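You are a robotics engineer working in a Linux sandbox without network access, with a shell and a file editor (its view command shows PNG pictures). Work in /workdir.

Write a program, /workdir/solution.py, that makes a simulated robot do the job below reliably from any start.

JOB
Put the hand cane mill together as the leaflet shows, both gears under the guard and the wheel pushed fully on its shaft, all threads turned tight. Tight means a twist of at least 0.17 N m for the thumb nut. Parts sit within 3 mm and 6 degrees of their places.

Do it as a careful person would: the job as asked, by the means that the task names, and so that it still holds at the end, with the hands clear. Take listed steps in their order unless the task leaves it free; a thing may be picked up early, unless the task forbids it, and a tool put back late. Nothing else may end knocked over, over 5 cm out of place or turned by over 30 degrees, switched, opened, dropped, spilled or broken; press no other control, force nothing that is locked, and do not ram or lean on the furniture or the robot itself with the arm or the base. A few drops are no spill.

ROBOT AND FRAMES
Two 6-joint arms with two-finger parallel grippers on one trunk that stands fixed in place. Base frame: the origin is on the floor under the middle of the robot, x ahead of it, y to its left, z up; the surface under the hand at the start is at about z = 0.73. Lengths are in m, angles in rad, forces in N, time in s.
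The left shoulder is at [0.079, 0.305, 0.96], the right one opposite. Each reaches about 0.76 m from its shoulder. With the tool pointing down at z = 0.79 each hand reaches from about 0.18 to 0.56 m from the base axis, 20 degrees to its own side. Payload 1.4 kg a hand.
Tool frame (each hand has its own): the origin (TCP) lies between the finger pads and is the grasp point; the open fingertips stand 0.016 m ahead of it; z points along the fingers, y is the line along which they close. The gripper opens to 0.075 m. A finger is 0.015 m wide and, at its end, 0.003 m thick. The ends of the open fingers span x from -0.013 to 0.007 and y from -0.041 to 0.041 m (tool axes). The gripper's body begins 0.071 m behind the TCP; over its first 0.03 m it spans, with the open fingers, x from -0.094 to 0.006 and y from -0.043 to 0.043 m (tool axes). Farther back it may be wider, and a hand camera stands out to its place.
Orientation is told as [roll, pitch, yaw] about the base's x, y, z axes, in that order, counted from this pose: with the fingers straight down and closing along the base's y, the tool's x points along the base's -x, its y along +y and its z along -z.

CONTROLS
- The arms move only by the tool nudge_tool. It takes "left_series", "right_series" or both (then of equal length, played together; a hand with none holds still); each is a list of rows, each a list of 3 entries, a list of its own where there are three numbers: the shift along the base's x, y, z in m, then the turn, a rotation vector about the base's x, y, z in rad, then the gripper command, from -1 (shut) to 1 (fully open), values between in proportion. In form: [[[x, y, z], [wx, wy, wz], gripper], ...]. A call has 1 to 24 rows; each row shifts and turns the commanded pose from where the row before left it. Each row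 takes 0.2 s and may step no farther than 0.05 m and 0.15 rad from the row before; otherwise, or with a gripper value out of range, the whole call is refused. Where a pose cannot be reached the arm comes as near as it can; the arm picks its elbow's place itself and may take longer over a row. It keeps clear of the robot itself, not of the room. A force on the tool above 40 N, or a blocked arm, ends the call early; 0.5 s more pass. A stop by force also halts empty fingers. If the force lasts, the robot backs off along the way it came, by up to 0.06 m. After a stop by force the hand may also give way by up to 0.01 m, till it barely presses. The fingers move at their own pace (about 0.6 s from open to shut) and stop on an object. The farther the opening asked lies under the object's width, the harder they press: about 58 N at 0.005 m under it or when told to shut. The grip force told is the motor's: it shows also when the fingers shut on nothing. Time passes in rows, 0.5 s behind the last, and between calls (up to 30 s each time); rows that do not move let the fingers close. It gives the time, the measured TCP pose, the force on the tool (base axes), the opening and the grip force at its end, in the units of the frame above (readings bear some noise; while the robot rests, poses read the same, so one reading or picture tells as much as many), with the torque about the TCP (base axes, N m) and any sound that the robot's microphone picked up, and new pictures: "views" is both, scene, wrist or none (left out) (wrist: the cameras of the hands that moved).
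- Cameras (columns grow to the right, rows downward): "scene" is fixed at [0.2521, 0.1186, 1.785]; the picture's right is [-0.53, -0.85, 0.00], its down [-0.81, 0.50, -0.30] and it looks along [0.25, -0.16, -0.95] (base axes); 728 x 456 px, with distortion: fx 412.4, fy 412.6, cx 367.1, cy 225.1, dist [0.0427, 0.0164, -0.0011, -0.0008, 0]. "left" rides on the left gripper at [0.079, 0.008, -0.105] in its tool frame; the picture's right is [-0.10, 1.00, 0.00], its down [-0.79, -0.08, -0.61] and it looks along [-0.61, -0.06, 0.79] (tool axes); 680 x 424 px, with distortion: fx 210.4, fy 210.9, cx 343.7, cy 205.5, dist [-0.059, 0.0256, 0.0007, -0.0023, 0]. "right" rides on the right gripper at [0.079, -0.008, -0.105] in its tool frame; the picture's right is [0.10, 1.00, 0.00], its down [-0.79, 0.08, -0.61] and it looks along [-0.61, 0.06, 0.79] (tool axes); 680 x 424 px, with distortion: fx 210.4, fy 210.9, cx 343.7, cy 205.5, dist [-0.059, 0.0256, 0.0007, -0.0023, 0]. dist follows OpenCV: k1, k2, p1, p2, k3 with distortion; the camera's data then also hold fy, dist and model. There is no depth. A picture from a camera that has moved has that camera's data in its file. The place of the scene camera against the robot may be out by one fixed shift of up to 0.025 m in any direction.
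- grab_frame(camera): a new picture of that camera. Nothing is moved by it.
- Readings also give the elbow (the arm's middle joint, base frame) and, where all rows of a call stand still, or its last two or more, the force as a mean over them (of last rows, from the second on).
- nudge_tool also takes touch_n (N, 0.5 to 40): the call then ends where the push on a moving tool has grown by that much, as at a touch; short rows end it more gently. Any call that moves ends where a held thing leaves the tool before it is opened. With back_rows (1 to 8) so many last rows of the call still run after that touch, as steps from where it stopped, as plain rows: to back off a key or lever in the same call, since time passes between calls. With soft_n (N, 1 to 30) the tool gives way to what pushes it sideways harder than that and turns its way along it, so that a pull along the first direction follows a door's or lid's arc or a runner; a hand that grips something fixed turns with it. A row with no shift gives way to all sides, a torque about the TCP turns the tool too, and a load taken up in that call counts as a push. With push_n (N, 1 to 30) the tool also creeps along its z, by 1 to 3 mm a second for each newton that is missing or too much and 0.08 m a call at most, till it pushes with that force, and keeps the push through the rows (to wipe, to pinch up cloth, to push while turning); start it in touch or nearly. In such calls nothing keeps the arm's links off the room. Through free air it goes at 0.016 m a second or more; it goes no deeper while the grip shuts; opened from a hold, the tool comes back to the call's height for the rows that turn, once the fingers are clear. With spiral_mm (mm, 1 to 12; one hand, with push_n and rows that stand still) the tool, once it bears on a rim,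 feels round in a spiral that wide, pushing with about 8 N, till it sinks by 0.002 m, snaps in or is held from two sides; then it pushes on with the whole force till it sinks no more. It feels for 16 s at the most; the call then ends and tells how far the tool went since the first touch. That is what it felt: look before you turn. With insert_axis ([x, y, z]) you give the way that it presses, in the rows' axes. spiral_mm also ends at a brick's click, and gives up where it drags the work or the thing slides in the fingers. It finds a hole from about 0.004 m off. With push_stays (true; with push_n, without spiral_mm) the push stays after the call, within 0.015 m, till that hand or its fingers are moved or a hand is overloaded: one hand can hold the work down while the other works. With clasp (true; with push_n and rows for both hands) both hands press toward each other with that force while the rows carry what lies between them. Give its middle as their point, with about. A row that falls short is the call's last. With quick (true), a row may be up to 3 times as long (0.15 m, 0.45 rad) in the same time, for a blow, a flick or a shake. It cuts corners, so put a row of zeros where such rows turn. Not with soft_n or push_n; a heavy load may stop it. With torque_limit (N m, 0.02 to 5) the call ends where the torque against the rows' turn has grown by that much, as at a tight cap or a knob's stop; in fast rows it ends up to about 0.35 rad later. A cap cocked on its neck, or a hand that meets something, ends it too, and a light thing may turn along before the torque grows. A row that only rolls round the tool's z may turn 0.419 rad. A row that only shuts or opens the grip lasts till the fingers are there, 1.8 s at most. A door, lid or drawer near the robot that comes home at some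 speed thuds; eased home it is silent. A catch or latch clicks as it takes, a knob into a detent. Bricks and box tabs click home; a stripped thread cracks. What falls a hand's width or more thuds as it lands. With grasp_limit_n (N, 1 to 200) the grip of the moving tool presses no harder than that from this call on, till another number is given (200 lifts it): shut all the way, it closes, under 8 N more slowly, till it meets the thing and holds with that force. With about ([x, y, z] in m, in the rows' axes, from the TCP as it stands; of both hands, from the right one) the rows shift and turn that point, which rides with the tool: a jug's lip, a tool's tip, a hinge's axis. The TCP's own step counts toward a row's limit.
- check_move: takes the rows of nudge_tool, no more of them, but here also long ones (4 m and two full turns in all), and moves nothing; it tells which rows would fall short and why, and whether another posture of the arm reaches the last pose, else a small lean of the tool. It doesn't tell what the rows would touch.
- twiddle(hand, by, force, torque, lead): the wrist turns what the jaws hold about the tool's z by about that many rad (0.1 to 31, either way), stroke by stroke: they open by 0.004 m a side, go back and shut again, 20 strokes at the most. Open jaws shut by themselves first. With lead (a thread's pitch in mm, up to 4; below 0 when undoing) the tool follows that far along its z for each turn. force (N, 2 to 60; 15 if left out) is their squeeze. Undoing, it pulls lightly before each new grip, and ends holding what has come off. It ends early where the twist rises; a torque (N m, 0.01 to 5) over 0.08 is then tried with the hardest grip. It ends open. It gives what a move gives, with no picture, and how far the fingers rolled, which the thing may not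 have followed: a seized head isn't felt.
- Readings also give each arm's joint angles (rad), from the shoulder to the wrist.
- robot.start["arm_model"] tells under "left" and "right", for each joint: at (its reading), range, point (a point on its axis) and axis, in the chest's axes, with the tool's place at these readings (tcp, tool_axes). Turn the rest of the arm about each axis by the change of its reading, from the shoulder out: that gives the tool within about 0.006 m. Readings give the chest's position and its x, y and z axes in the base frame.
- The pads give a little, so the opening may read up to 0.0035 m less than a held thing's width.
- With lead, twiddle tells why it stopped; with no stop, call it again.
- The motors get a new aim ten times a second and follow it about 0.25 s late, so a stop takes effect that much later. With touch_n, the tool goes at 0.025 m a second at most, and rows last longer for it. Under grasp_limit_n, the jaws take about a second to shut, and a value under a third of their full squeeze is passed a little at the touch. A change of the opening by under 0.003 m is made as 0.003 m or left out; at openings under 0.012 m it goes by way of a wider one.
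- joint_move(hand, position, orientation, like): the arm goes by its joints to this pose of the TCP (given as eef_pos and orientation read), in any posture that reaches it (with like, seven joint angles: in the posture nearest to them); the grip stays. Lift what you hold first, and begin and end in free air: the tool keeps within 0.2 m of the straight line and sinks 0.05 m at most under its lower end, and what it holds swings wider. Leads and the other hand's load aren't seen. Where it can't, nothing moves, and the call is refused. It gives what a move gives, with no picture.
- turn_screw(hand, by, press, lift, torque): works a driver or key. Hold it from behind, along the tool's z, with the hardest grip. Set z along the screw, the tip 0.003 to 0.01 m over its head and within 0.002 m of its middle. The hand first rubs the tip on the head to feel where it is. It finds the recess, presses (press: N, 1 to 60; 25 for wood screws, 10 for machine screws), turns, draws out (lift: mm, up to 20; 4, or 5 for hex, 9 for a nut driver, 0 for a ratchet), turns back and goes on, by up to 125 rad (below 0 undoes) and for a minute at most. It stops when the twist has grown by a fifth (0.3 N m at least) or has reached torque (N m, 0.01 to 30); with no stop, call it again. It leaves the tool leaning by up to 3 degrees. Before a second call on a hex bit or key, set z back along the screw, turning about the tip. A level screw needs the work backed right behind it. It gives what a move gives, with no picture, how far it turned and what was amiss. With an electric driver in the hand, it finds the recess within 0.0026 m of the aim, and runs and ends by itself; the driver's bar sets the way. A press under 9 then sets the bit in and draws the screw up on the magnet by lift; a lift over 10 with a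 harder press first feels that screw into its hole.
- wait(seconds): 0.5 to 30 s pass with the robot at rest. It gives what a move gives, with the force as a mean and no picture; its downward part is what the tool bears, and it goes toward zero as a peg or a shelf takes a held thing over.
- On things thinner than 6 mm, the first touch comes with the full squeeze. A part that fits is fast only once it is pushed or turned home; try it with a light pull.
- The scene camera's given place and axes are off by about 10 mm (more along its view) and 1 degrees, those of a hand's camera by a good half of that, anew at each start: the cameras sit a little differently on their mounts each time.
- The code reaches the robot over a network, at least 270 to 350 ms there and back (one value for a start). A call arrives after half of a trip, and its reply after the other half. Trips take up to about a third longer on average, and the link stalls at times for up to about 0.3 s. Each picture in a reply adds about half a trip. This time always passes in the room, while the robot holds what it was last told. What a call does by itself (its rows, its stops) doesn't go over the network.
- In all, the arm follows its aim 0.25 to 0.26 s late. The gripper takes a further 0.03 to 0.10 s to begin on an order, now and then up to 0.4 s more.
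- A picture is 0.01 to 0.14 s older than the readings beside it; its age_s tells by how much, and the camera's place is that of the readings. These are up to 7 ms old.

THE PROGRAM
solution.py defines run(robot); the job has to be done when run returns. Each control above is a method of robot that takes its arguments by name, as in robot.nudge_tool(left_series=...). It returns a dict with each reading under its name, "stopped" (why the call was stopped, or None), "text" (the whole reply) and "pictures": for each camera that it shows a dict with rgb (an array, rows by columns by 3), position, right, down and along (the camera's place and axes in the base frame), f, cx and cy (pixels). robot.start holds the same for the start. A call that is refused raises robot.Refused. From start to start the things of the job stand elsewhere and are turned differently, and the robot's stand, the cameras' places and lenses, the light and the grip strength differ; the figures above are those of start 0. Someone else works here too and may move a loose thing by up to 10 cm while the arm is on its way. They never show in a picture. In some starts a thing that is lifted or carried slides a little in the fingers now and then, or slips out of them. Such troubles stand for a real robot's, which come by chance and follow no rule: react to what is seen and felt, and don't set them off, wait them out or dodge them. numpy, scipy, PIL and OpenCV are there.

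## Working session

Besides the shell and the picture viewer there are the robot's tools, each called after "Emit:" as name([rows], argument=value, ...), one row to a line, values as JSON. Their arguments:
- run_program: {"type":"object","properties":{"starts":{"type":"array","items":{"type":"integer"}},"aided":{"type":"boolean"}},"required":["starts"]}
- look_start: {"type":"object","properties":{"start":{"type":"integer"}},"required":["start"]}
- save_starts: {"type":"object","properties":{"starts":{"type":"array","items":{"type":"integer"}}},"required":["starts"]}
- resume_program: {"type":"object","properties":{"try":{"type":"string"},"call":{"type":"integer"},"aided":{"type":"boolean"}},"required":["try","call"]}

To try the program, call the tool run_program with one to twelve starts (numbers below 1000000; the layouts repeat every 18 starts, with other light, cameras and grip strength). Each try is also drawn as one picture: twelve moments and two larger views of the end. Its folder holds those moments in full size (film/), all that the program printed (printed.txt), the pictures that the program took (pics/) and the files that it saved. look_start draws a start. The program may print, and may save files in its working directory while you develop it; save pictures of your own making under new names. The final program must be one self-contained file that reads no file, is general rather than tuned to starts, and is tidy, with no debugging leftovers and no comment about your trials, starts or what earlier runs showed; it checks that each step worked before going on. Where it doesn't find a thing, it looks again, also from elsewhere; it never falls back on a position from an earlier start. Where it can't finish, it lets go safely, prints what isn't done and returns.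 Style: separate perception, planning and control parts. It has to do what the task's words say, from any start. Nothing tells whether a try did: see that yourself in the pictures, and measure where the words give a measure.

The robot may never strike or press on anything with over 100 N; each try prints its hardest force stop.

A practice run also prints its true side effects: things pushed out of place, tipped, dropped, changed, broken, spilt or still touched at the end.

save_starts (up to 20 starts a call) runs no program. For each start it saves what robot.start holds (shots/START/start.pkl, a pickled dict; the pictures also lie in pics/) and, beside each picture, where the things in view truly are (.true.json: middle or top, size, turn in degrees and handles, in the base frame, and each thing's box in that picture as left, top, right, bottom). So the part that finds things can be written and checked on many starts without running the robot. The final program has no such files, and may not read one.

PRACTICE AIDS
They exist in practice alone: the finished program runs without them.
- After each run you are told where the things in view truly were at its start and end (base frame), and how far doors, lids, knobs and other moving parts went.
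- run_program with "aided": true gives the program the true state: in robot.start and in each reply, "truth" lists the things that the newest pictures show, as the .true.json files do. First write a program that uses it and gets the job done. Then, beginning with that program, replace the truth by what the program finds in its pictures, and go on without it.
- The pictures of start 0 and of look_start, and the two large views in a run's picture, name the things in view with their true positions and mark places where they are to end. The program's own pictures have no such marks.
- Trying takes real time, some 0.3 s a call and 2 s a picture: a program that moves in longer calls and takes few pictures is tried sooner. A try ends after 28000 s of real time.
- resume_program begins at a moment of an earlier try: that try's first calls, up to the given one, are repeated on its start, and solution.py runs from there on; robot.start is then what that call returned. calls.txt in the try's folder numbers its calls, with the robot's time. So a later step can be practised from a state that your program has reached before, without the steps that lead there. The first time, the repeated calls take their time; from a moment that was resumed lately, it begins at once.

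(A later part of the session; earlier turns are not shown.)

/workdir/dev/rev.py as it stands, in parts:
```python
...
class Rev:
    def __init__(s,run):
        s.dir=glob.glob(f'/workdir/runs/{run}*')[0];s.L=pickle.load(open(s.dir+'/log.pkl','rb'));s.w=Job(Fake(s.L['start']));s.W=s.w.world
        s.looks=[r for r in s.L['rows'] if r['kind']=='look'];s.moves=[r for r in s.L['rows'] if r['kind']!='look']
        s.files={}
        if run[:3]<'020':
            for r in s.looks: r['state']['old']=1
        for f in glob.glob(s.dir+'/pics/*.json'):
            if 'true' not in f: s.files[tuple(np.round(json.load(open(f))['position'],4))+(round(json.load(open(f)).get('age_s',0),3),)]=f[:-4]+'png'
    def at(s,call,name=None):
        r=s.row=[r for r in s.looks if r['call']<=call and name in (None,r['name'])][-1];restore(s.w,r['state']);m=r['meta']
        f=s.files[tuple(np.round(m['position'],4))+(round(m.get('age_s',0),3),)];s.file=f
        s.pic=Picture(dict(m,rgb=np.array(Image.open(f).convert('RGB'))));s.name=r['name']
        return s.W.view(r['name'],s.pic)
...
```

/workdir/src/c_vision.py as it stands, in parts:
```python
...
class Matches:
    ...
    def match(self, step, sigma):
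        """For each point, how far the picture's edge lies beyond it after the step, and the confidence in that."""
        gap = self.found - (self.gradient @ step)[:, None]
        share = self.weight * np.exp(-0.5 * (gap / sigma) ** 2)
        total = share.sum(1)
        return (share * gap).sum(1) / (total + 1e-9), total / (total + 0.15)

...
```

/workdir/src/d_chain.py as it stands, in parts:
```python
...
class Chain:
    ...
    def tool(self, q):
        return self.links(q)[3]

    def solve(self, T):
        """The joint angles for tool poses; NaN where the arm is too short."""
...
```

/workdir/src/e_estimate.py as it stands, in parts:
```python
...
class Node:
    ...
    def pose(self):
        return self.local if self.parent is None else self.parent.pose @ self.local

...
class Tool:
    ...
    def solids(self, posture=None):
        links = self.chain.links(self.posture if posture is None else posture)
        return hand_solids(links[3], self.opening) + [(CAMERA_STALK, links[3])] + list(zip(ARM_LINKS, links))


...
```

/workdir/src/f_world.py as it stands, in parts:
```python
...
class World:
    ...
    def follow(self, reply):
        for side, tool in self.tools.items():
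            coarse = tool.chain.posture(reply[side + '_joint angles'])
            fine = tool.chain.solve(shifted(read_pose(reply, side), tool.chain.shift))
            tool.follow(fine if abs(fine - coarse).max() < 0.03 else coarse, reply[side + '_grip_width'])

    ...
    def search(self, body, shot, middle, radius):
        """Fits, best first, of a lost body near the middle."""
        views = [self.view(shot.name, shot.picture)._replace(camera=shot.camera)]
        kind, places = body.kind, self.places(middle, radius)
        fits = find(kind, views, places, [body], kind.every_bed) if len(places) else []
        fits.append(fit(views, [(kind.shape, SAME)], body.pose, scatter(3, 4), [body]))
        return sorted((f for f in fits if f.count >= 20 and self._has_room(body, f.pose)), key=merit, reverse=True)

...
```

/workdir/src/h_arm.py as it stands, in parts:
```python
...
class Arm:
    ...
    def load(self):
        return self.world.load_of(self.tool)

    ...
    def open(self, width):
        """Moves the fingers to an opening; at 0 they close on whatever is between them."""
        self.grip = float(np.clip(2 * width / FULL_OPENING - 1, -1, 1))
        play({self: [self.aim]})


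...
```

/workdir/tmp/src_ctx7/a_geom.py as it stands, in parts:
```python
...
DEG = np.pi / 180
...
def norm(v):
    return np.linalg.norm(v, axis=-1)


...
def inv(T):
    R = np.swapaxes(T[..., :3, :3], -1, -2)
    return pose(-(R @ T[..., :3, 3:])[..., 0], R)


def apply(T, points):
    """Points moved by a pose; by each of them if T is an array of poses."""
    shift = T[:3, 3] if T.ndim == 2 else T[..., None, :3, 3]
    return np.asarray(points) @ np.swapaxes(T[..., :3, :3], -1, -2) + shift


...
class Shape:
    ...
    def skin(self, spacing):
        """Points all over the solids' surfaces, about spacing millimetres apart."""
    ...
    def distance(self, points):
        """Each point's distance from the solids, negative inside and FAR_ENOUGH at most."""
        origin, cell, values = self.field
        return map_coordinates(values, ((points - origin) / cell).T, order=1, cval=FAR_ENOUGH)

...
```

```bash
cd /workdir && grep -n "out of reach, " runs/020_*/log.txt | cut -c1-60; cat > tmp/selfc.py <<'E'
exec(open('/workdir/dev/rev.py').read())
np.set_printoptions(precision=1,suppress=True,linewidth=200)
names=['fL','fR','palm','stalk','upper','fore','wrist']
def pairs(W,read=False):
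    S=[]
    for t in W.tools.values():
        q=t.q if read else t.posture
        S.append(t.solids(q))
    out=[]
    for i,(a,A) in enumerate(S[0]):
        for j,(b,B) in enumerate(S[1]):
            d=min(b.distance(apply(inv(B)@A,a.skin(6))).min(),a.distance(apply(inv(A)@B,b.skin(6))).min())
            out.append((round(d*1e3,1),names[i],names[j]))
    return sorted(out)[:3]
for run,calls in (('020_start3',(53,57,58,59,60)),('020_start4',(66,67,68))):
    R=Rev(run);R.at(calls[0])
    for c in calls:
        m=[m for m in R.moves if m['call']==c][0];R.W.follow(m['reply'])
        print(run,c,pairs(R.W),pairs(R.W,True))
for run in ['020_start1','020_start2','020_start6','020_start7','020_start14','020_start15']:
    R=Rev(run)
    txt=open(R.dir+'/log.txt').read().split('\n')
    c0=[int(l.split()[0]) for l in txt if '_lift_along' in l or '_lower' in l]
    for a,b in zip(c0[::2],c0[1::2]):
        R.at(a);best=[]
        for m in R.moves:
            if a<=m['call']<=b+2:
                R.W.follow(m['reply']);best+=pairs(R.W,True)[:1]
        print(run,a,min(best))
E
python tmp/selfc.py
```

```text
runs/020_start1/log.txt:1454:1094       !! nudge_tool None [
runs/020_start14/log.txt:1215:879       !! nudge_tool None [
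runs/020_start3/log.txt:110:59     !! nudge_tool None ['righ
runs/020_start4/log.txt:129:67     !! nudge_tool None ['righ
runs/020_start4/log.txt:134:68     !! nudge_tool None ['righ
runs/020_start7/log.txt:1127:831        !! nudge_tool None [
runs/020_start7/log.txt:1129:832        !! nudge_tool None [
020_start3 53 [(np.float32(24.0), 'fL', 'fL'), (np.float32(24.0), 'fL', 'fR'), (np.float32(24.0), 'fL', 'fore')] [(np.float32(24.0), 'fL', 'fL'), (np.float32(24.0), 'fL', 'fR'), (np.float32(24.0), 'fL', 'fore')]
020_start3 57 [(np.float32(24.0), 'fL', 'fL'), (np.float32(24.0), 'fL', 'fR'), (np.float32(24.0), 'fL', 'fore')] [(np.float32(24.0), 'fL', 'fL'), (np.float32(24.0), 'fL', 'fR'), (np.float32(24.0), 'fL', 'fore')]
020_start3 58 [(np.float32(24.0), 'fL', 'fL'), (np.float32(24.0), 'fL', 'fR'), (np.float32(24.0), 'fL', 'fore')] [(np.float32(22.4), 'palm', 'wrist'), (np.float32(24.0), 'fL', 'fL'), (np.float32(24.0), 'fL', 'fR')]
020_start3 59 [(np.float32(20.0), 'palm', 'wrist'), (np.float32(24.0), 'fL', 'fL'), (np.float32(24.0), 'fL', 'fR')] [(np.float32(12.2), 'palm', 'wrist'), (np.float32(22.9), 'fR', 'wrist'), (np.float32(24.0), 'fL', 'fL')]
020_start3 60 [(np.float32(19.5), 'palm', 'wrist'), (np.float32(24.0), 'fL', 'fL'), (np.float32(24.0), 'fL', 'fR')] [(np.float32(11.9), 'palm', 'wrist'), (np.float32(23.7), 'fR', 'wrist'), (np.float32(24.0), 'fL', 'fL')]
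020_start4 66 [(np.float32(20.1), 'palm', 'palm'), (np.float32(20.9), 'wrist', 'palm'), (np.float32(24.0), 'fL', 'fL')] [(np.float32(13.5), 'palm', 'palm'), (np.float32(15.1), 'wrist', 'palm'), (np.float32(24.0), 'fL', 'fL')]
020_start4 67 [(np.float32(17.9), 'wrist', 'palm'), (np.float32(19.9), 'palm', 'palm'), (np.float32(24.0), 'fL', 'fL')] [(np.float32(12.1), 'wrist', 'palm'), (np.float32(13.4), 'palm', 'palm'), (np.float32(23.0), 'wrist', 'fL')]
020_start4 68 [(np.float32(17.9), 'wrist', 'palm'), (np.float32(20.2), 'palm', 'palm'), (np.float32(24.0), 'fL', 'fL')] [(np.float32(12.1), 'wrist', 'palm'), (np.float32(13.7), 'palm', 'palm'), (np.float32(22.7), 'wrist', 'fL')]
020_start1 47 (np.float32(24.0), 'fL', 'fL')
020_start1 88 (np.float32(24.0), 'fL', 'fL')
020_start2 51 (np.float32(24.0), 'fL', 'fL')
020_start2 94 (np.float32(13.9), 'palm', 'wrist')
020_start6 63 (np.float32(15.5), 'wrist', 'stalk')
020_start6 101 (np.float32(19.8), 'wrist', 'palm')
020_start7 50 (np.float32(14.0), 'palm', 'stalk')
020_start14 47 (np.float32(24.0), 'fL', 'fL')
020_start14 85 (np.float32(12.6), 'palm', 'palm')
020_start15 47 (np.float32(24.0), 'fL', 'fL')
020_start15 88 (np.float32(24.0), 'fL', 'fL')
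```

```bash
cd /workdir && cat > tmp/oor.py <<'E'
exec(open('/workdir/dev/rev.py').read())
np.set_printoptions(precision=1,suppress=True,linewidth=200)
for run,c in (('020_start1/',1094),('020_start14',879),('020_start7',831)):
    R=Rev(run);R.at(c)
    ch=R.W.tools['left'].chain
    print(run,'limits',ch.limits/DEG)
    prev=[m for m in R.moves if m['call']<c][-1];m=[m for m in R.moves if m['call']==c][0]
    R.W.follow(prev['reply']);T=R.W.tools['left'];P=ch.tool(T.q)
    for row in m['args']['left_series']:
        P=pose(P[:3,3]+row[0],Rotation.from_rotvec(row[1]).as_matrix()@P[:3,:3]);print('   ',ch.solve(P)/DEG,P[:3,3]*1e3)
    R.W.follow(m['reply']);print(' end',T.q/DEG)
E
python tmp/oor.py | awk 'NR<200' | grep -v "^$" | awk '{print}' | sed -n '1,2p;14,32p;48,62p'; sed -n 1450,1462p runs/020_start1/log.txt | cut -c1-170;  sed -n 1120,1135p runs/020_start7/log.txt | cut -c1-170
```

```text
1089       inspect [389.8 -34.8 898.1] 0.09 
1092         > l 53 p [307.8 -30.9 933.9] lag [-0.2 -3.9  0.7] [ 0.8 -0.   0.1] F [-2.   0.2  1. ] w 74.4
1093        look left fra0:57/260 lon15:45/112 top16:67/314 rig2:57/196 sho7:62/82 jui8:66/122 dou4:27/34 hal5:61/42 han17:63/100 hal3:21/23 thu14:62/37U
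1093       triangulate [ 0.5 -0.4  0.4 -0.2 -0.6  0.1]
1094       !! nudge_tool None ["left hand out of reach, approached as far as the arm can: row 24 (row 24: the arm can't take that pose from this posture; short by 0.027 m
1094        > l 59 p [ 197.8  371.4 1163.4] lag [0. 0. 0.] [0. 0. 0.] F [-0.1 -0.3  2.3] w 74.4
1095        > l 15 p [278.2 429.1 970.5] lag [-0.5 -0.9 -1.4] [-0.   0.5  0.2] F [-0.3  0.6  0.1] w 74.4
1096       > r 5 p [390.3 -34.4 914.8] lag [ 0.3 -0.3  0.3] [-0.3 -0.5 -0.1] F [ 0.7  0.3 -0.1] w 23.2
1097       > r 5 p [390.3 -34.5 915.6] lag [ 0.3 -0.2 -0.5] [-0.3 -0.  -0.2] F [ 0.2  0.3 -0.7] w 23.2
1098       > r 5 p [390.9 -34.3 917.2] lag [-0.3 -0.4 -2.1] [0.1 0.  0. ] F [-0.4  0.2  0.1] w 23.2
1099       > r 5 p [391.2 -35.  914.6] lag [-0.6  0.3  0.6] [0.1 0.1 0.2] F [-0.3  0.6  0.3] w 23.2
1100      look right rig2:62/187 fra0:73/170 top16:74/223 jui8:82/39 lef1:57/67 *thu14:59/56
1101       > r 5 p [390.  -35.3 913.3] lag [0.6 0.6 1.9] [-0.2  0.   0. ] F [1.4 0.6 1.3] w 23.2
825       > r 5 p [388.1 -36.6 917.7] lag [0.8 0.5 2.4] [-0.1 -0.5  0.2] F [ 2.6  1.7 -0.6] w 23.0
826       > r 5 p [387.3 -36.2 918.6] lag [1.6 0.1 1.5] [-0.1 -0.3  0.1] F [2.1 0.9 0.3] w 23.0
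827       > r 5 p [386.8 -37.1 920.1] lag [2.1 1.  0. ] [ 0.2 -0.3  0.1] F [-0.5 -0.5  1.1] w 23.0
828       > r 5 p [387.1 -36.5 918.1] lag [1.7 0.4 2. ] [ 0.2 -0.1 -0.2] F [-0.4 -0.5 -1.6] w 23.0
829      look right rig2:61/193 fra0:67/178 top16:77/195 jui8:82/32 lef1:56/127 *thu14:64/49U
829      _glance thumb_nut14 [-0.   0.   6.6] 
829       inspect [387.  -36.7 896.3] 0.09 
831        !! nudge_tool None ["left hand out of reach, approached as far as the arm can: row 3 (row 3: the arm would meet the robot's body; short by 0.026 m and 0.07 rad
831         > l 47 p [ 180.6    4.5 1117.5] lag [0. 0. 0.] [0. 0. 0.] F [ 0.9  1.9 -2.1] w 74.5
832        !! nudge_tool None ["left hand out of reach, approached as far as the arm can: row 1 (row 1: the arm would meet the robot's body; short by 0.008 m and 0.0 rad)
832         > l 39 p [ 180.6    4.5 1117.6] lag [0. 0. 0.] [0. 0. 0.] F [ 0.  -0.1 -1.2] w 74.5
834         > l 46 p [401.   44.8 935.5] lag [ 0.3 -0.4 -2.6] [-1.  -0.1 -0.3] F [ 0.9 -0.1 -0.4] w 74.5
835        look left rig2:63/202 fra0:69/253 top16:73/245 lon15:54/42 sho7:68/40 jui8:72/108 han17:65/123 dou4:27/32 hal5:54/27 thu14:46/39U
835       triangulate [-0.1  0.1  0.   0.3 -0.1  0.1]
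836        > l 18 p [278.8 429.4 972.3] lag [-1.8  1.4 -2.2] [-0.2 -0.4 -0.2] F [ 1.2  0.9 -0.2] w 74.5
837       > r 5 p [386.8 -39.  919. ] lag [2.2 2.9 1.2] [ 0.3 -0.5 -0. ] F [-0.2 -0.5  0.3] w 23.0Traceback (most recent call last):
  File "/workdir/tmp/oor.py", line 4, in <module>
    R=Rev(run);R.at(c)
  File "<string>", line 10, in __init__
NotADirectoryError: [Errno 20] Not a directory: '/workdir/runs/020_start1/log.txt/log.pkl'
```

```bash
cd /workdir && sed -i "s#glob.glob(f'/workdir/runs/{run}\*')\[0\]#sorted(glob.glob(f'/workdir/runs/{run}*'))[0]#" dev/rev.py && sed -i "s#020_start1/#020_start1#" tmp/oor.py && python tmp/oor.py > tmp/o.txt; grep -n "limits" -A1 tmp/o.txt; grep -n "end" -B7 tmp/o.txt; grep -n "020_start7" -A10 tmp/o.txt
```

```text
1:020_start1 limits [[-148.   -88.    23.8  -88.     2.  -118. ]
2- [ 173.   118.   175.    88.   178.   118. ]]
--
28:020_start14 limits [[-148.   -88.    23.7  -88.     2.  -118. ]
29- [ 173.   118.   175.    88.   178.   118. ]]
--
55:020_start7 limits [[-148.   -88.    23.7  -88.     2.  -118. ]
56- [ 173.   118.   175.    88.   178.   118. ]]
20-    [ 57.1 -39.  110.1  58.1 151.6  -1.2] [ 273.8  244.  1170.1]
21-    [ 54.5 -43.5 110.6  60.4 151.6   0.7] [ 263.4  270.  1173. ]
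22-    [ 51.6 -48.1 111.1  62.5 151.4   2.4] [ 251.1  295.4 1174.3]
23-    [ 48.1 -52.9 111.7  64.2 150.7   3.6] [ 237.   319.8 1173.8]
24-    [ 42.6 -58.2 112.8  64.4 148.3   3. ] [ 221.2  343.1 1171.5]
25-    [-29.7 -66.2 117.2  53.2  81.9 -20.5] [ 203.9  365.  1167.3]
26-    [-129.6  -37.7  112.6  154.    20.6 -155.4] [ 185.2  385.3 1161.3]
27: end [ 34.3 -63.5 114.2  64.4 144.2   1.9]
--
47-    [-111.   -38.   121.4  172.1   47.2 -170.7] [ 199.9  247.9 1161.7]
48-    [-113.6  -31.5  121.1  169.8   49.2 -168.7] [ 187.9  271.8 1164.8]
49-    [-114.8  -25.   120.6  167.3   49.8 -166.2] [ 175.3  295.6 1164.9]
50-    [-115.1  -22.7  120.4  166.3   50.  -165.3] [ 170.8  303.8 1164.3]
51-    [-116.7  -23.3  120.8  167.6   50.1 -166.9] [ 172.6  304.  1167.7]
52-    [-121.   -25.1  121.7  171.2   50.3 -171.6] [ 177.7  305.5 1177.4]
53-    [-125.2  -26.8  122.6  174.7   50.6 -176.1] [ 182.8  308.2 1186.8]
54: end [ 43.1 -67.8 120.2  51.3 107.6  -0.6]
--
73-    [ 80.9  13.3 111.   17.8 152.8 -39.9] [ 282.1  -38.5 1009.1]
74-    [ 80.5  14.5 110.8  17.8 152.7 -38.8] [ 284.2  -39.  1001.7]
75-    [ 79.4  18.  110.2  17.7 152.5 -35.5] [290.3 -39.7 980.5]
76-    [ 78.3  21.4 109.6  17.5 152.3 -32.4] [296.1 -39.2 959.3]
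77-    [ 77.3  24.8 109.   17.4 152.  -29.2] [301.6 -37.6 938. ]
78-    [ 76.9  26.  108.8  17.3 152.  -28.1] [303.5 -36.7 930.6]
79-    [ 76.9  26.  108.8  17.3 152.  -28.1] [303.5 -36.7 930.6]
80: end [ 98.8 -13.2 112.6  34.3 154.  -28.7]
55:020_start7 limits [[-148.   -88.    23.7  -88.     2.  -118. ]
56- [ 173.   118.   175.    88.   178.   118. ]]
57-    [ 93.3 -12.7 112.6  36.8 151.9 -26.6] [ 204.8   12.2 1108.9]
58-    [ 98.7 -12.9 112.4  35.2 154.4 -27.6] [ 180.1    1.4 1118.7]
59-    [104.2 -13.1 112.1  33.7 156.9 -28.5] [ 154.2   -6.6 1128.4]
60-    [109.7 -13.3 111.7  32.2 159.4 -29.5] [ 127.6  -11.7 1138. ]
61-    [115.2 -13.5 111.4  30.7 161.9 -30.3] [ 100.6  -13.9 1147.4]
62-    [117.1 -13.5 111.3  30.2 162.8 -30.6] [  91.1  -14.  1150.7]
63-    [115.5 -12.4 111.3  29.6 162.4 -31.1] [  97.2  -18.1 1145.8]
64-    [111.2  -9.2 111.3  28.1 161.1 -32.2] [ 115.3  -28.4 1131.6]
65-    [107.1  -6.2 111.3  26.6 160.  -33.3] [ 134.3  -36.7 1117.3]
```

```bash
cd /workdir && for s in 2 6 7 14; do echo == $s; grep -n "TROUBLE.*\(not got\|cannot reach\|met some\|is stuck\)" runs/020_start$s/log.txt | cut -c1-110 | awk -F'[: ]+' '!seen[$2]++'; done; n=$(grep -n "is stuck" runs/020_start7/log.txt | head -1 | cut -d: -f1); sed -n $((n-26)),$((n+4))p runs/020_start7/log.txt | cut -c1-150
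```

```text
== 2
1419:1055     TROUBLE set_down the right arm has not got where it was sent
== 6
1307:945     TROUBLE tighten the right arm cannot reach there
1422:1053     TROUBLE tighten the right arm cannot reach there
1988:1516      TROUBLE close_on the fingers met something on their way to the thumb nut
2290:1771     TROUBLE set_down the left arm has not got where it was sent
== 7
728:506     TROUBLE pick the top plate is stuck
1249:939      TROUBLE close_on the right arm has not got where it was sent
== 14
1960:1499     TROUBLE insert the left arm has not got where it was sent
488  CHECKPOINT 9 call 488 t 803 cpu 99
488  install top plate
488   fetch top_plate16 top plate 
488    route R 0.5
488    pick top_plate16 right w11 g[-3.5  0.  24.9] z[ 59   0 -81] seat 
489      > l 18 p [276.3 435.  968.3] lag [ 0.8 -4.2  1.1] [-0.7  0.  -0.3] F [ 0.  -0.9 -0.7] w 36.4
489     close_on top_plate16 right w11 g[-3.5  0.  24.9] z[ 59   0 -81] seat
490       > r 1 p [ 272.9 -437.   970.1] lag [-0.   2.5  0.8] [-0.   0.1  0.1] F [-0.7  1.6 -0.6] w 31.4
491       > r 17 p [ 630.8 -369.4  802.3] lag [ 1.8  1.1 -1.2] [-0.1 -0.4  0.3] F [-3.4  0.7  0.1] w 31.4
492      look right rig2:78/367 han17:75/479 *top16:82/247
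493       > r 5 p [ 632.6 -370.6  801.3] lag [ 0.2  2.2 -0.3] [-0.1 -0.2  0.4] F [-3.4  0.   0.3] w 31.4
494       > r 5 p [ 632.9 -369.1  801. ] lag [-0.1  0.7  0.1] [-0.1 -0.2 -0.1] F [-2.8  0.2  1.4] w 31.4
495       > r 5 p [ 633.3 -368.6  783.4] lag [-0.4  0.1 -2.4] [-0.   0.  -0.1] F [ 0.  -0.4  0.9] w 31.4
496      look right rig2:74/325 han17:73/477 *top16:81/239
497       > r 5 p [ 632.7 -368.1  763.6] lag [ 0.3 -0.5 -0.6] [ 0.   0.1 -0.1] F [-0.4 -0.1  0.9] w 31.4
498      look right rig2:74/232 han17:73/441 *top16:79/218
499       > r 5 p [ 632.5 -368.1  760.5] lag [ 0.6 -0.5  0.5] [-0.1 -0.2 -0.2] F [-2.6  0.   0.7] w 31.4
500       > r 5 p [ 633.8 -368.6  761.7] lag [-0.7 -0.  -0.7] [-0.   0.1 -0.1] F [-0.8  0.2  0.8] w 31.4
501       > r 5 p [ 633.6 -368.6  760.7] lag [-0.5 -0.   0.3] [-0.  -0.  -0.1] F [-3.2  0.5  0.4] w 31.4
502       > r 1 p [ 634.5 -368.9  760.6] lag [-1.1  0.4  0.1] [-0.   0.5  0.1] F [ 1.  -1.1  2.2] w 11.8
503      > r 7 p [ 627.6 -368.   764.9] lag [ 6.9 -0.8  9.2] [-0.  -1.5 -0. ] F [ 4.1 -0.7 -6.3] w 11.8
503     let_go right frame0
504       > r 5 p [ 626.  -367.6  762.6] lag [ 1.5 -0.4  2.3] [-0.1 -0.2  0.1] F [ 0.5 -0.1  1.3] w 11.8
504      withdraw right [   0.    0. 1000.]
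505        > r 1 p [ 626.1 -367.4  762.7] lag [ 1.4 -0.6  2.2] [ 0.  -0.2  0. ] F [0.6 0.4 0.1] w 25.8
506        > r 7 p [ 625.5 -368.2  797.6] lag [0.5 0.6 5. ] [0.1 0.4 0. ] F [ 0.5  0.  -0.5] w 25.8
506     TROUBLE pick the top plate is stuck
506    TROUBLE fetch the top plate is stuck
506   recover 
506   finish top_plate16 top plate
506    examine top_plate16 top plate
```

```bash
cd /workdir && python - <<'E'
import re,glob,collections,numpy as np
D=collections.defaultdict(list)
for f in sorted(glob.glob('runs/020_*/log.txt')+glob.glob('runs/017_*/log.txt')):
    L=open(f).read().split('\n')
    for i,l in enumerate(L):
        m=re.match(r'\d+( +)pick (\D+)\d+',l)
        if m:
            for k in L[i+2:i+60]:
                if 'TROUBLE' in k: break
                mm=re.match(r'\d+( +)> . \d+ p \[(.*?)\] lag \[(.*?)\] \[.*?\] F \[(.*?)\] w (\S+)',k)
                if mm and len(mm[1])==len(m[1])+2 and int(k.split()[0])>int(l.split()[0])+5:
                    D[m[2]].append(round(float(np.linalg.norm(np.fromstring(mm[3],sep=' '))),1));break
for k,v in D.items(): print(k,len(v),sorted(v)[-12:])
E
grep -n "mass\|Kind(" src/b_models.py | cut -c1-170 | head -20; sed -n 1400,1420p runs/020_start2/log.txt | cut -c1-150;  sed -n 1236,1250p runs/020_start7/log.txt | cut -c1-150
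```

```text
juice_pan 28 [4.2, 4.4, 4.9, 4.9, 5.1, 5.4, 5.5, 5.6, 5.6, 6.3, 6.8, 9.8]
half_bearing 73 [3.9, 3.9, 3.9, 4.1, 4.2, 4.2, 4.3, 4.6, 4.8, 5.1, 10.2, 11.7]
short_roller 15 [3.2, 3.5, 3.8, 3.9, 4.0, 4.0, 4.1, 4.5, 4.5, 4.6, 4.6, 4.9]
double_bearing 33 [3.1, 3.2, 3.4, 3.5, 3.5, 3.6, 3.7, 3.9, 4.3, 4.4, 4.8, 5.9]
long_roller 15 [3.4, 3.7, 3.8, 3.8, 3.9, 4.0, 4.1, 4.1, 4.2, 4.4, 4.5, 4.6]
top_plate 20 [10.4, 10.4, 10.5, 10.5, 10.5, 10.5, 10.6, 10.7, 10.7, 10.9, 10.9, 11.5]
thumb_nut 69 [3.5, 3.5, 3.6, 3.6, 3.7, 3.8, 3.8, 3.9, 4.0, 4.2, 4.4, 5.6]
feed_chute 21 [2.7, 3.2, 3.2, 3.3, 3.6, 3.8, 3.9, 3.9, 4.1, 5.2, 5.2, 5.6]
gear_guard 21 [3.2, 3.3, 3.6, 3.7, 3.8, 3.9, 4.3, 4.4, 4.7, 4.7, 5.0, 6.5]
hand_wheel 7 [2.5, 3.7, 4.2, 4.3, 4.4, 4.5, 5.7]
102:    """What is known of one kind of thing: its shape, mass, grips, symmetries and the sides it can lie on."""
104:    def __init__(self, name, shape, mass=0.0, grips=(), twins=(), spin=None, beds=(), odd_beds=()):
105:        self.name, self.shape, self.mass, self.grips, self.spin = name, shape, mass, grips, spin
125:    return Kind(name, bearing_shape(height, grooves), height * 0.005, places, twins, beds=beds)
130:    return Kind(name, roller_shape(long), 0.5, places, spin=X, odd_beds=[(0.02, 0, -1)])
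133:FRAME = Kind('frame', frame_shape(), 2.2, odd_beds=[-Z], grips=(
139:PAN = Kind('juice pan', Shape(painted(STEEL, basin(42.2, 49.5, 8, 1.3, 2.5, 19.4, 3.3))), 0.1, twins='z', beds=[-Z, Z],
141:PLATE = Kind('top plate', plate_shape(), 0.2, twins='z', beds=[-Z], odd_beds=[(0, 0.46, 0.89)], grips=(
143:NUT = Kind('thumb nut', nut_shape(), 0.01, spin=Z, beds=[-Z, Z], odd_beds=[(1, 0, -0.4)], grips=(
145:GUARD = Kind('gear guard', guard_shape(), 0.1, beds=[-Z, -X, X, Y, -Y], grips=(
148:CHUTE = Kind('feed chute', chute_shape(), 0.05, beds=[(0, 1, -0.58), (0, -1, -0.28), (1, 0, -0.21), (-1, 0, -0.21)],
153:WHEEL = Kind('hand wheel', wheel_shape(), 0.25, beds=[-Z], odd_beds=[(-0.4, 0, 0.9)], grips=(
155:LEFT_TRAY = Kind('left tray', tray_shape(-40.2, True), odd_beds=[-Z])
156:RIGHT_TRAY = Kind('right tray', tray_shape(-15, False), odd_beds=[-Z])
1044       > r 5 p [392.1 -54.4 914.8] lag [-1.7 -1.3  1.1] [-0.2  0.1 -0.1] F [0.6 0.6 0. ] w 23.1
1045       > r 5 p [392.1 -54.3 916.2] lag [-1.7 -1.4 -0.3] [-0.2  0.1 -0.1] F [-0.3 -0.6  0.3] w 23.1
1046       > r 5 p [392.3 -55.1 915.6] lag [-1.9 -0.6  0.3] [-0.2  0.1  0. ] F [0.9 0.2 0.9] w 23.1
1047       > r 5 p [391.6 -55.4 915.2] lag [-1.1 -0.3  0.7] [-0.1 -0.1 -0.1] F [2.6 1.8 0.5] w 23.1
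1048      look right fra0:69/198 lef1:67/402 lon15:58/62 top16:69/120 jui8:78/41 fee10:70/138 dou12:35/32 hal13:40/43 thu6:76/30 gea9:72/94 *thu14:71/
1049       > r 2 p [392.  -54.9 912.5] lag [-1.5 -0.8 -1.1] [-0.   0.   0.2] F [-1.  -0.9  0.3] w 23.1
1050       > r 2 p [391.3 -55.8 907.8] lag [-0.8  0.1 -1. ] [ 0.1 -0.2  0.2] F [-0.6  0.8  1.3] w 23.1
1051       > r 3 p [390.5 -55.8 905.1] lag [-0.1  0.1 -3.8] [ 0.1 -0.3  0.3] F [0.1 0.  8.3] w 23.1
1052       > r 2 p [390.5 -55.8 905.1] lag [-0.1  0.1 -3.2] [ 0.1 -0.3  0.3] F [0.3 0.2 8.1] w 23.1
1053       > r 7 p [391.1 -53.5 916.2] lag [-0.7 -2.1  1.6] [0.  0.  0.1] F [ 2.6  0.9 -0.3] w 23.1
1053      TROUBLE _enter the thumb nut does not go into its seat
1054      > r 3 p [390.8 -52.2 927. ] lag [-0.6 -2.3  2. ] [-0.1  0.   0.4] F [-0.6  0.1 -0.8] w 23.1
1054     TROUBLE insert the thumb nut does not go into its seat
1054    TROUBLE deliver the thumb nut does not go into its seat
1054   recover 
1054   deliver right thumb nut 
1054    set_down right 
1055     MOVED thumb nut [390. -54. 894.] [ 452. -125.  778.] tilt 0
1055      > r 23 p [ 451.6 -126.2  788.5] lag [-11.8  -3.7   0.6] [-0.2  0.   0.1] F [-0.7 -0.1  1.1] w 23.1
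1055     TROUBLE set_down the right arm has not got where it was sent
1055    TROUBLE deliver the right arm has not got where it was sent
935        > r 1 p [378.  -43.7 906.1] lag [1.7 1.4 0.2] [-0.9  0.6  0.2] F [-1.  -0.4 -1.1] w 37.0
936        > r 7 p [372.5 -48.6 944.3] lag [6.1 5.1 2.7] [ 0.4 -0.7  0. ] F [1.9 1.2 0.1] w 37.0
936   finish thumb_nut14 thumb nut
936    examine thumb_nut14 thumb nut
937     look right rig2:62/195 fra0:73/183 top16:74/171 lef1:59/134 *thu14:58/46
937    OFF [ -0.3 -13.3   3. ] 3.8
937    = False
937   fetch thumb_nut14 thumb nut 
937    route R 1.1
937    pick thumb_nut14 right w25 g[-0. -0. 24.] z[   0    0 -100] seat 
937     close_on thumb_nut14 right w25 g[-0. -0. 24.] z[   0    0 -100] seat
938       > r 1 p [371.6 -47.7 944. ] lag [6.7 4.7 2.6] [ 0.5 -0.8 -0.1] F [ 0.7  0.2 -0.7] w 45.9
939       > r 20 p [366.9 -56.5 943.5] lag [ 9.  13.5 -1.3] [-0.5  0.4  1. ] F [-2.7 -2.5 -0.5] w 45.9
939      TROUBLE close_on the right arm has not got where it was sent
939     TROUBLE pick the right arm has not got where it was sent
```

```bash
cd /workdir && sed -n 1240,1308p runs/020_start6/log.txt | cut -c1-150; sed -n 1950,1960p runs/020_start14/log.txt | cut -c1-150
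```

```text
879      > r 5 p [394.2 -35.4 909.9] lag [-0.6  1.1 -2.1] [-0.1 -0.1 -0.1] F [-0.6 -0.2  0.3] w 37.0
880      > r 5 p [393.9 -34.2 906.4] lag [-0.4 -0.1  1.4] [-0.1  0.1  0.2] F [2.1 1.6 0.4] w 37.0
881      > r 5 p [393.4 -34.4 907.2] lag [0.1 0.1 0.6] [-0.   0.   0.1] F [1.3 1.  0.5] w 37.0
882     !! twiddle None [] 6.999
883      > r 6 p [392.2 -32.6 927.1] lag [-0.5 -0.3  1.2] [-0.1  0.1  0.1] F [-0.3  0.5 -0.8] w 38.0
884      > r 1 p [392.2 -32.6 927.2] lag [-0.5 -0.3  1.1] [-0.1  0.1  0.1] F [ 0.1 -0.2 -1.2] w 38.0
885      > r 12 p [394.1 -33.3 932.9] lag [-0.6 -1.  -2.3] [-0.6  0.2  0.9] F [-3.5 -1.5 -1.2] w 38.0
886     look right fra0:68/213 lef1:58/196 lon15:63/59 top16:71/230 jui8:70/82 gea9:63/25 hal13:39/25 fee10:65/77 rig2:63/256 han17:71/294 *thu14:77/5
887      > r 5 p [394.  -34.1 907.2] lag [-0.5 -0.1 -0.3] [-0.2 -0.   0.5] F [2.5 1.2 0.9] w 38.0
888      > r 5 p [393.7 -34.2 907.1] lag [-0.2  0.  -0.2] [-0.2 -0.1  0.5] F [ 3.4  2.4 -0.6] w 38.0
889     !! twiddle None [] 6.999
890      > r 6 p [391.3 -32.1 929.9] lag [ 0.1 -0.4 -0.6] [-0.  -0.  -0.1] F [-1.9 -0.9  0.1] w 37.0
891      > r 1 p [391.4 -32.  930. ] lag [-0.  -0.5 -0.7] [-0.1  0.1 -0.1] F [-1.6 -0.2 -1. ] w 37.0
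892      > r 15 p [393.2 -32.5 931.7] lag [ 0.3 -1.6 -2. ] [ 0.1 -0.3  0.5] F [-3.6 -3.  -1.5] w 37.0
893     look right fra0:68/216 lef1:61/191 lon15:61/59 top16:71/227 jui8:69/83 gea9:54/20 hal13:39/26 fee10:64/79 rig2:61/256 han17:73/283 *thu14:81/5
894      > r 5 p [391.  -34.1 906.4] lag [ 2.5  0.1 -0.5] [ 0.5 -0.6  0.5] F [3.8 2.3 1.3] w 37.0
895      > r 5 p [392.3 -33.8 907.9] lag [ 1.2 -0.2 -2. ] [ 0.3 -0.4  0.5] F [ 1.  -0.3  0.6] w 37.0
896      > r 5 p [393.2 -33.7 905.6] lag [ 0.2 -0.3  0.4] [ 0.2 -0.2 -0.1] F [3.  1.4 0.3] w 37.0
897     !! twiddle None [] 6.999
898      > r 6 p [393.8 -33.2 927.3] lag [-0.4 -0.1  0. ] [-0.  -0.   0.2] F [-0.3 -0.2 -1.6] w 37.2
899      > r 1 p [393.9 -33.2 927.4] lag [-0.5 -0.1 -0.1] [-0.  -0.   0.2] F [-0.5  0.4 -0.5] w 37.2
900      > r 14 p [393.6 -34.  930.3] lag [-0.2 -0.1 -1.5] [-0.3  0.3  1.1] F [-4.4 -2.8 -1.2] w 37.2
901     look right fra0:67/218 lef1:59/197 lon15:60/63 top16:70/235 jui8:67/84 gea9:63/24 hal13:41/27 fee10:67/76 rig2:62/260 han17:71/301 *thu14:76/5
902      > r 6 p [393.3 -35.1 904.5] lag [0.1 1.  0.4] [-0.   0.   1.2] F [ 3.5  2.5 -0.3] w 37.2
903      > r 5 p [392.5 -35.  904.7] lag [1.  1.  0.2] [-0.   0.   1.2] F [3.3 2.8 0.3] w 37.2
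904      > r 5 p [394.5 -33.5 907.8] lag [-1.1 -0.5 -2.9] [-0.2  0.3  0.1] F [ 1.3 -0.7  0.9] w 37.2
905      > r 5 p [393.2 -34.4 903.9] lag [0.2 0.4 1. ] [ 0.  -0.5 -0.1] F [1.5 2.1 1.3] w 37.2
906      > r 5 p [393.5 -34.4 904.2] lag [-0.   0.4  0.7] [-0.1 -0.2 -0.1] F [3.  1.8 0.3] w 37.2
907     !! twiddle None [] 6.999
908      > r 6 p [393.4 -32.5 929.5] lag [-0.5 -0.3  1.7] [ 0.1 -0.1  0.2] F [-0.1  0.  -0.5] w 38.0
909      > r 1 p [393.4 -32.5 929.6] lag [-0.5 -0.3  1.6] [ 0.1 -0.1  0.2] F [ 0.   0.2 -1. ] w 38.0
910      > r 18 p [393.9 -33.7 928.3] lag [-0.4 -0.3 -0.6] [-0.1  0.2  0.7] F [ 0.7 -0.2  1.2] w 38.0
911     look right fra0:70/212 lon15:58/61 lef1:61/188 top16:71/236 jui8:71/80 hal13:41/28 fee10:62/79 rig2:61/256 han17:71/285 *thu14:76/52
912      > r 5 p [394.  -34.9 902.7] lag [-0.6  1.   1. ] [-0.1 -0.2  0.7] F [ 2.8  2.4 -0.4] w 38.0
913      > r 5 p [393.3 -34.9 902.8] lag [0.1 0.9 0.9] [ 0.1 -0.2  0.7] F [2.6 2.  1.3] w 38.0
914      > r 5 p [393.2 -34.6 903.1] lag [0.2 0.6 0.6] [ 0.1 -0.1  0.4] F [2.8 2.5 0. ] w 38.0
915      > r 5 p [393.9 -34.  905.5] lag [-0.5  0.  -1.8] [-0.2  0.1  0.4] F [0.7 0.3 1. ] w 38.0
916      > r 5 p [392.9 -34.2 903.3] lag [0.5 0.2 0.4] [ 0.1 -0.1  0. ] F [1.5 1.3 0.1] w 38.0
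917     !! twiddle None [] 6.999
918      > r 6 p [395.7 -32.5 931. ] lag [-1.  -0.   0.6] [-0.1  0.3  0.1] F [-2.  -2.3 -1.9] w 37.7
919      > r 1 p [395.7 -32.5 931. ] lag [-1.  -0.   0.6] [-0.1  0.3  0.1] F [-3.1 -2.3 -1.2] w 37.7
920      > r 9 p [393.1 -34.3 926.9] lag [ 0.4  0.3 -0.4] [-0.2 -0.1  0.8] F [1.8 0.  1. ] w 37.7
921     look right fra0:70/219 lon15:61/61 lef1:60/190 top16:71/238 jui8:70/85 hal13:40/27 fee10:63/79 rig2:62/258 han17:73/277 *thu14:78/52
922      > r 5 p [393.5 -34.7 900.9] lag [-0.1  0.8  1.7] [ 0.2 -0.1  1. ] F [2.7 2.7 0.7] w 37.7
923      > r 5 p [393.4 -34.7 902.3] lag [0.  0.8 0.3] [ 0.2 -0.1  0.8] F [0.8 0.3 1.3] w 37.7
924      > r 5 p [393.4 -34.3 901.4] lag [0.  0.4 1.2] [0.1 0.1 0.2] F [ 3.3  2.2 -0.5] w 37.7
925      > r 5 p [393.  -34.9 901.1] lag [0.3 1.  1.5] [0.1 0.  0.3] F [ 2.6  2.4 -0.1] w 37.7
926      > r 5 p [393.5 -34.3 904.1] lag [-0.1  0.4 -1.5] [-0.2 -0.1  0.1] F [1.5 0.6 0.4] w 37.7
927     !! twiddle the twist at the wrist rose to the torque asked for [] 4.084
928      > r 6 p [392.9 -33.8 932.8] lag [-0.6  0.6  0.2] [-0.   0.1 -0.2] F [-2.1 -1.4 -0.8] w 37.5
929      > r 1 p [393.  -33.7 932.8] lag [-0.7  0.5  0.2] [-0.   0.1 -0.2] F [-2.  -1.4 -1.6] w 37.5
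930      > r 11 p [394.3 -34.6 926.6] lag [-0.9  0.7 -0.5] [ 0.1 -0.1 -0. ] F [ 1.4  1.2 -0.9] w 37.5
931     look right fra0:70/217 lon15:64/62 lef1:62/188 top16:71/238 jui8:67/84 hal13:38/30 fee10:60/80 rig2:61/252 han17:70/272 *thu14:78/53
932      > r 5 p [393.6 -35.5 901.1] lag [-0.2  1.7  0.9] [ 0.3 -0.4 -0.1] F [3.3 2.6 0.5] w 37.5
933      > r 5 p [393.6 -34.9 903.1] lag [-0.2  1.1 -1.1] [ 0.2 -0.3 -0.3] F [1.5 1.  0.4] w 37.5
934      > r 5 p [393.1 -35.3 900.9] lag [0.2 1.4 1.1] [ 0.2 -0.3 -0.3] F [3.2 2.3 0.9] w 37.5
935      > r 5 p [393.4 -33.8 901.7] lag [-0.  -0.1  0.3] [ 0.1 -0.1 -0.3] F [3.3 2.3 0.6] w 37.5
936     !! twiddle the arm has no room for the strokes [] 4.136
937      > r 6 p [394.4 -33.  931.2] lag [-1.4  0.7  1.8] [ 0.1 -0.   0.6] F [-0.2  0.2 -0.4] w 38.2
938      > r 1 p [394.4 -32.9 931.3] lag [-1.4  0.6  1.7] [ 0.1 -0.   0.7] F [-0.7 -0.2 -1.3] w 38.2
939      > r 18 p [394.4 -33.5 927.8] lag [-1.  -0.3 -1.7] [-0.2  0.1  1.4] F [-3.9 -3.2 -0.8] w 38.2
940     look right fra0:71/211 lon15:58/61 lef1:61/191 top16:71/236 jui8:70/84 hal13:39/26 fee10:64/79 rig2:60/261 han17:71/291 *thu14:78/52
941      > r 5 p [393.6 -34.  901.1] lag [-0.2  0.2  0.9] [0.1 0.  1.5] F [3.1 2.2 0.7] w 38.2
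942      > r 5 p [393.6 -34.2 902. ] lag [-0.2  0.4  0. ] [0.1 0.  1.4] F [0.7 0.3 0.2] w 38.2
943      > r 5 p [393.7 -33.7 903.5] lag [-0.3 -0.1 -1.5] [ 0.1 -0.   0.8] F [-1.  -2.1 -0.8] w 38.2
944      > r 5 p [393.1 -34.2 901.8] lag [0.3 0.4 0.2] [ 0.2 -0.1  0.3] F [1.3 1.6 0. ] w 38.2
945     !! twiddle the grip shut on nothing [] 2.443
945     TROUBLE tighten the right arm cannot reach there
945    TROUBLE finish the right arm cannot reach there
1494      MOVED thumb nut [338. 345. 743.] [335. 342. 744.] tilt 0
1494       > l 1 p [336.  341.3 751.1] lag [0.3 0.9 0.6] [ 0. -0.  0.] F [-0.9 -0.3  0.6] w 23.6
1495      > l 6 p [335.6 337.6 760.5] lag [0.5 3.9 4. ] [ 0.  -0.3  0.4] F [ 0.3  0.5 -2.6] w 23.6
1496      > l 6 p [334.1 336.3 785.9] lag [2.  5.2 5.4] [ 0.1 -0.8  0.7] F [ 0.2  0.  -0.8] w 23.6
1497     look left lef1:65/429 thu6:80/50 *thu14:72/53
1497   deliver left thumb nut 
1497    insert left thumb nut 
1498     MOVED thumb nut [363. 205. 913.] [361. 205. 886.] tilt 2
1499     MOVED thumb nut [399.  49. 917.] [405.  44. 913.] tilt 0
1499      > l 45 p [407.4  47.  920.5] lag [-15.6  10.    5.5] [-0.4  0.2 -0.6] F [-3.   1.2 -1.3] w 23.6
1499     TROUBLE insert the left arm has not got where it was sent
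```

```bash
cd /workdir && grep -n "NUT_TORQUE" src/b_models.py; for s in 017_start0 017_start5 017_start8 017_start9 017_start10 017_start12 020_start6 020_start7; do echo -n "$s: "; grep -h "twiddle\| tighten" runs/$s/log.txt | sed -e 's/.*!! twiddle //' -e 's/the twist at the wrist rose to the torque asked for/TORQUE/' -e 's/the arm has no room for the strokes/ROOM/' -e 's/the grip shut on nothing/NOTHING/' -e 's/.* tighten thumb.*/|/' -e 's/\[\] //' -e 's/None 6.99[0-9]*/7/' -e 's/.*TROUBLE.*/X/' | tr '\n' ' '; echo; done; python - <<'E'
import re,glob,collections,numpy as np,pickle
D=collections.defaultdict(list)
for f in sorted(glob.glob('runs/020_*/log.txt')+glob.glob('runs/017_*/log.txt')):
    L=open(f).read().split('\n')
    for i,l in enumerate(L):
        m=re.match(r'\d+( +)insert \w+ (\D+)',l)
        if m:
            F=[np.fromstring(mm[1],sep=' ')[2] for k in L[i+1:i+7] for mm in [re.search(r'F \[(.*?)\]',k)] if mm]
            D[m[2]]+=F
for k,v in D.items(): print(k,len(v),round(-np.median(v)/9.81,2))
L=pickle.load(open('runs/020_start6/log.pkl','rb'))
for r in L['rows']:
    if r['kind']=='twiddle' and r['call'] in (917,927,936,945): print(r['call'],[l for l in r['reply']['text'].split('\n') if not l.startswith(('left','chest','right_elbow'))],'\n')
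E
```

```text
206:THREAD_PITCH, NUT_TORQUE = 1.0, 0.28
017_start0: | None 6.754 7 7 7 7 TORQUE 4.73 TORQUE 1.641 | 7 7 7 7 7 TORQUE 3.176 NOTHING 3.56 TORQUE 0.087 TORQUE 3.054 
017_start5: | 7 None 4.904 None 6.912 7 None 5.934 TORQUE 6.562 TORQUE 2.635 | 7 7 7 7 7 TORQUE 3.107 TORQUE 1.85 
017_start8: | None 6.894 None 6.877 7 None 6.528 7 TORQUE 4.154 TORQUE 4.154 | 7 7 7 7 7 TORQUE 3.962 TORQUE 2.513 
017_start9: | 7 7 ROOM 4.451 7 7 TORQUE 6.039 7 TORQUE 1.972 TORQUE 1.885 | 7 7 7 7 7 TORQUE 4.049 it turns too hard, or the strokes slip, at about 0.24 N m 1.082 NOTHING 3.508 TORQUE 3.107 TORQUE 2.374 
017_start10: | 7 7 7 None 6.981 None 6.894 TORQUE 3.578 TORQUE 1.868 | 7 7 7 7 7 TORQUE 4.433 TORQUE 3.473 
017_start12: | 7 None 6.981 None 5.934 7 None 6.981 TORQUE 4.276 TORQUE 2.321 | 7 7 7 7 7 TORQUE 3.875 TORQUE 3.787 
020_start6: | 7 7 7 7 7 TORQUE 4.084 ROOM 4.136 NOTHING 2.443 X | TORQUE 3.142 ROOM 1.885 TORQUE 1.92 ROOM 4.416 TORQUE 2.182 ROOM 2.513 TORQUE 2.025 NOTHING 2.583 NOTHING 2.688 TORQUE 1.937 ROOM 1.798 X | NOTHING 2.112 TORQUE 1.85 ROOM 2.199 ROOM 2.251 TORQUE 5.201 ROOM 3.037 TORQUE 2.042 TORQUE 1.833 
020_start7: 
juice pan  50 0.05
half bearing  237 0.06
short roller  48 0.34
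double bearing  115 0.18
long roller  48 0.37
top plate  56 0.42
thumb nut  255 -0.01
feed chute  23 0.07
gear guard  20 0.05
hand wheel  26 0.14
917 ['clock: 1963.7', 'right_eef_pos: [0.3948, -0.0323, 0.9043]', 'right_orientation: [0.007, 0.007, 0.021]', 'right_ft_force: [-2.9, -1.2, -0.4]', 'right_mean force: [-1.39, -0.88, 0.33]', 'right_torque: [0.01, 0.0, 0.05]', 'right_grip_width: 0.0377', 'right_grasp_force: 0.0', 'right_joint angles: [0.614, 0.817, 0.0, 0.981, 1.346, 1.562, 0.593]', 'fingers rolled: 6.999', 'strokes: 6'] 

927 ['clock: 2033.1', 'right_eef_pos: [0.3926, -0.0329, 0.9055]', 'right_orientation: [0.011, -0.002, -0.246]', 'right_ft_force: [-2.2, -0.2, -1.5]', 'right_mean force: [-2.61, -1.62, -0.92]', 'right_torque: [-0.02, -0.01, -0.04]', 'right_grip_width: 0.0575', 'right_grasp_force: 0.1', 'right_joint angles: [0.597, 0.752, 0.0, 1.087, 1.293, 1.564, 0.843]', 'fingers rolled: 4.084', 'strokes: 5', 'stopped: the twist at the wrist rose to the torque asked for'] 

936 ['clock: 2092.2', 'right_eef_pos: [0.3938, -0.0321, 0.9052]', 'right_orientation: [0.005, -0.002, -1.201]', 'right_ft_force: [-2.9, -1.3, 0.3]', 'right_torque: [-0.01, 0.07, 0.1]', 'right_grip_width: 0.0238', 'right_grasp_force: 14.9', 'right_joint angles: [0.578, 0.585, 0.0, 1.363, 1.189, 1.574, 1.778]', 'fingers rolled: 4.136', 'strokes: 6', 'stopped: the arm has no room for the strokes'] 

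945 ['clock: 2149.8', 'right_eef_pos: [0.4117, -0.0272, 0.901]', 'right_orientation: [-0.005, -0.011, 0.169]', 'right_ft_force: [-1.3, -2.0, 0.5]', 'right_mean force: [-2.26, -1.89, -0.57]', 'right_torque: [-0.05, 0.0, 0.0]', 'right_grip_width: 0.0', 'right_grasp_force: 43.2', 'right_joint angles: [0.62, 0.93, 0.0, 0.787, 1.417, 1.58, 0.45]', 'fingers rolled: 2.443', 'strokes: 4', 'stopped: the grip shut on nothing'] 
```

```bash
cd /workdir && cat dev/ed.py; sed -n 196,207p src/b_models.py; grep -n "class Shape" -A75 src/a_geom.py | grep -n "distance\|grid\|FAR_ENOUGH" ; grep -n "def _distances\|def distance" -A16 src/a_geom.py | head -50; cat tmp/routes.py | head -30; ls tmp/*.py | head -80 | tr '\n' ' '
```

```text
def sub(f,a,b,n=1):
    f='/workdir/src/'+f if '/' not in f else f
    s=open(f).read();assert a in s,(f,a);open(f,'w').write(s.replace(a,b,n))
def cut(f,a,b,new):
    f='/workdir/src/'+f if '/' not in f else f
    s=open(f).read();i=s.index(a);j=s.index(b,i) if b else len(s);open(f,'w').write(s[:i]+new+s[j:])
def add(f,new): open('/workdir/src/'+f,'a').write(new)

def hand_solids(tool, opening, fingers=FINGERS):
    return [(shape, tool @ pose(Y * side * opening / 2)) for shape, side in zip(fingers, (1, -1))] + [(PALM, tool)]


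# The leaflet: each part's seat in the frame. A part comes in by way of lead, meets the seat's mouth depth before it is
# home, and is let go at one of the offsets in release (the first is best), as the fingers do not fit everywhere.
Seat = namedtuple('Seat', 'kind pose lead depth release lean', defaults=[[(0, 0, 0)], 180])
UP_SIDE_DOWN = HALF_TURNS['x']
ON_SHAFT = mm_pose(68, 0, 0, np.c_[Y, Z, X]) @ pose(R=turns(Z, np.arange(6) * 60 * DEG))
THREAD_PITCH, NUT_TORQUE = 1.0, 0.28
SLIDES = [(0, 0, 0), (0, 0, 6), (0, 0, 12), (0, 0, 18)]
74:258-        """Origin, cell size and values of a grid of distances from the solids."""
76:260-        origin = self.low - FAR_ENOUGH
274:    def distance(self, points):
275-        """Each point's distance from the solids, negative inside and FAR_ENOUGH at most."""
276-        origin, cell, values = self.field
277-        return map_coordinates(values, ((points - origin) / cell).T, order=1, cval=FAR_ENOUGH)
278-
279-    def cast(self, origin, rays, shrink=0.0):
280-        """Distance along each unit ray to the first solid (inf for none), and that solid's paint."""
281-        reach, paint = np.full(len(rays), np.inf), np.zeros(len(rays), int)
282-        to = self.middle - origin
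283-        near = np.flatnonzero(to @ to - np.maximum(rays @ to, 0) ** 2 < self.radius ** 2)
284-        if len(near):
285-            to = self.centres - origin
286-            i, j = np.nonzero((to ** 2).sum(1) - np.maximum(rays[near] @ to.T, 0) ** 2 < self.radii ** 2)
287-            i = near[i]
288-            height = (self.planes[..., :3] @ origin + self.planes[..., 3] + shrink)[j]
289-            rate = (self.planes[j, :, :3] @ rays[i, :, None])[..., 0] + 1e-12
290-            t = -height / rate
exec(open('/workdir/dev/rev.py').read())
if len(sys.argv)>2:
    FINGER_HULLS[:]=[finger_shape(side,[(15,7,-3,0,3),(8.6,9.2,-10.4,0,3.3),(-16.1,8.6,-39,0,6),(-39.1,8.9,-66,0,16),(-52.4,8.6,-82,0,21.3),(-58.1,9.1,-88.5,0,22.5),(-64.8,9.1,-88.5,0,22.5)]) for side in (1,-1)]
s=int(sys.argv[1]);w=Job(Fake(start_of(s)));W=w.world;L,F=layout(s)
for b,(k,T) in zip([W.trays[0]]+W.parts[:8]+[W.trays[1]]+W.parts[8:],L): b.reset(None,T,scatter(1,1));b.lost=False
W.frame.lost=False;W.frame.reset(None,work_site(Ground(free_space(W,skip=[W.frame]),W.trays)),scatter(1,1))
out=[]
for seat in LEAFLET:
    b=w.choose(seat);t=time.process_time()
    r=Router(w.arms,free_space(W,skip=[b]),b.kind,line(b.pose,.04*Z),w.goals(seat,SAME[None]),w.spots(b));leg=r.first_leg()
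    rel=r.hops[-1][3][0].goals[r.hops[-1][3][1]].release*1e3 if leg else None
    out.append('%s:%s%.1f%s'%(b.kind.name[:3],''.join('LR'[h[0]] for h in r.hops),r.cost,'/%d'%norm(rel) if leg and rel.any() else ''))
    b.reset(W.frame,seat.pose,scatter(1,1));b.seat=seat
print(s,*out)
tmp/armfit.py tmp/body.py tmp/cams.py tmp/carry.py tmp/ctl.py tmp/far.py tmp/far2.py tmp/hex.py tmp/kp.py tmp/mem.py tmp/oor.py tmp/p.py tmp/pan.py tmp/routes.py tmp/selfc.py tmp/site.py tmp/slipan.py tmp/slipdata.py tmp/sol_full.py tmp/t.py tmp/t1.py tmp/t2.py tmp/two.py tmp/wh.py tmp/why.py tmp/why2.py tmp/x.py tmp/z.py 
```

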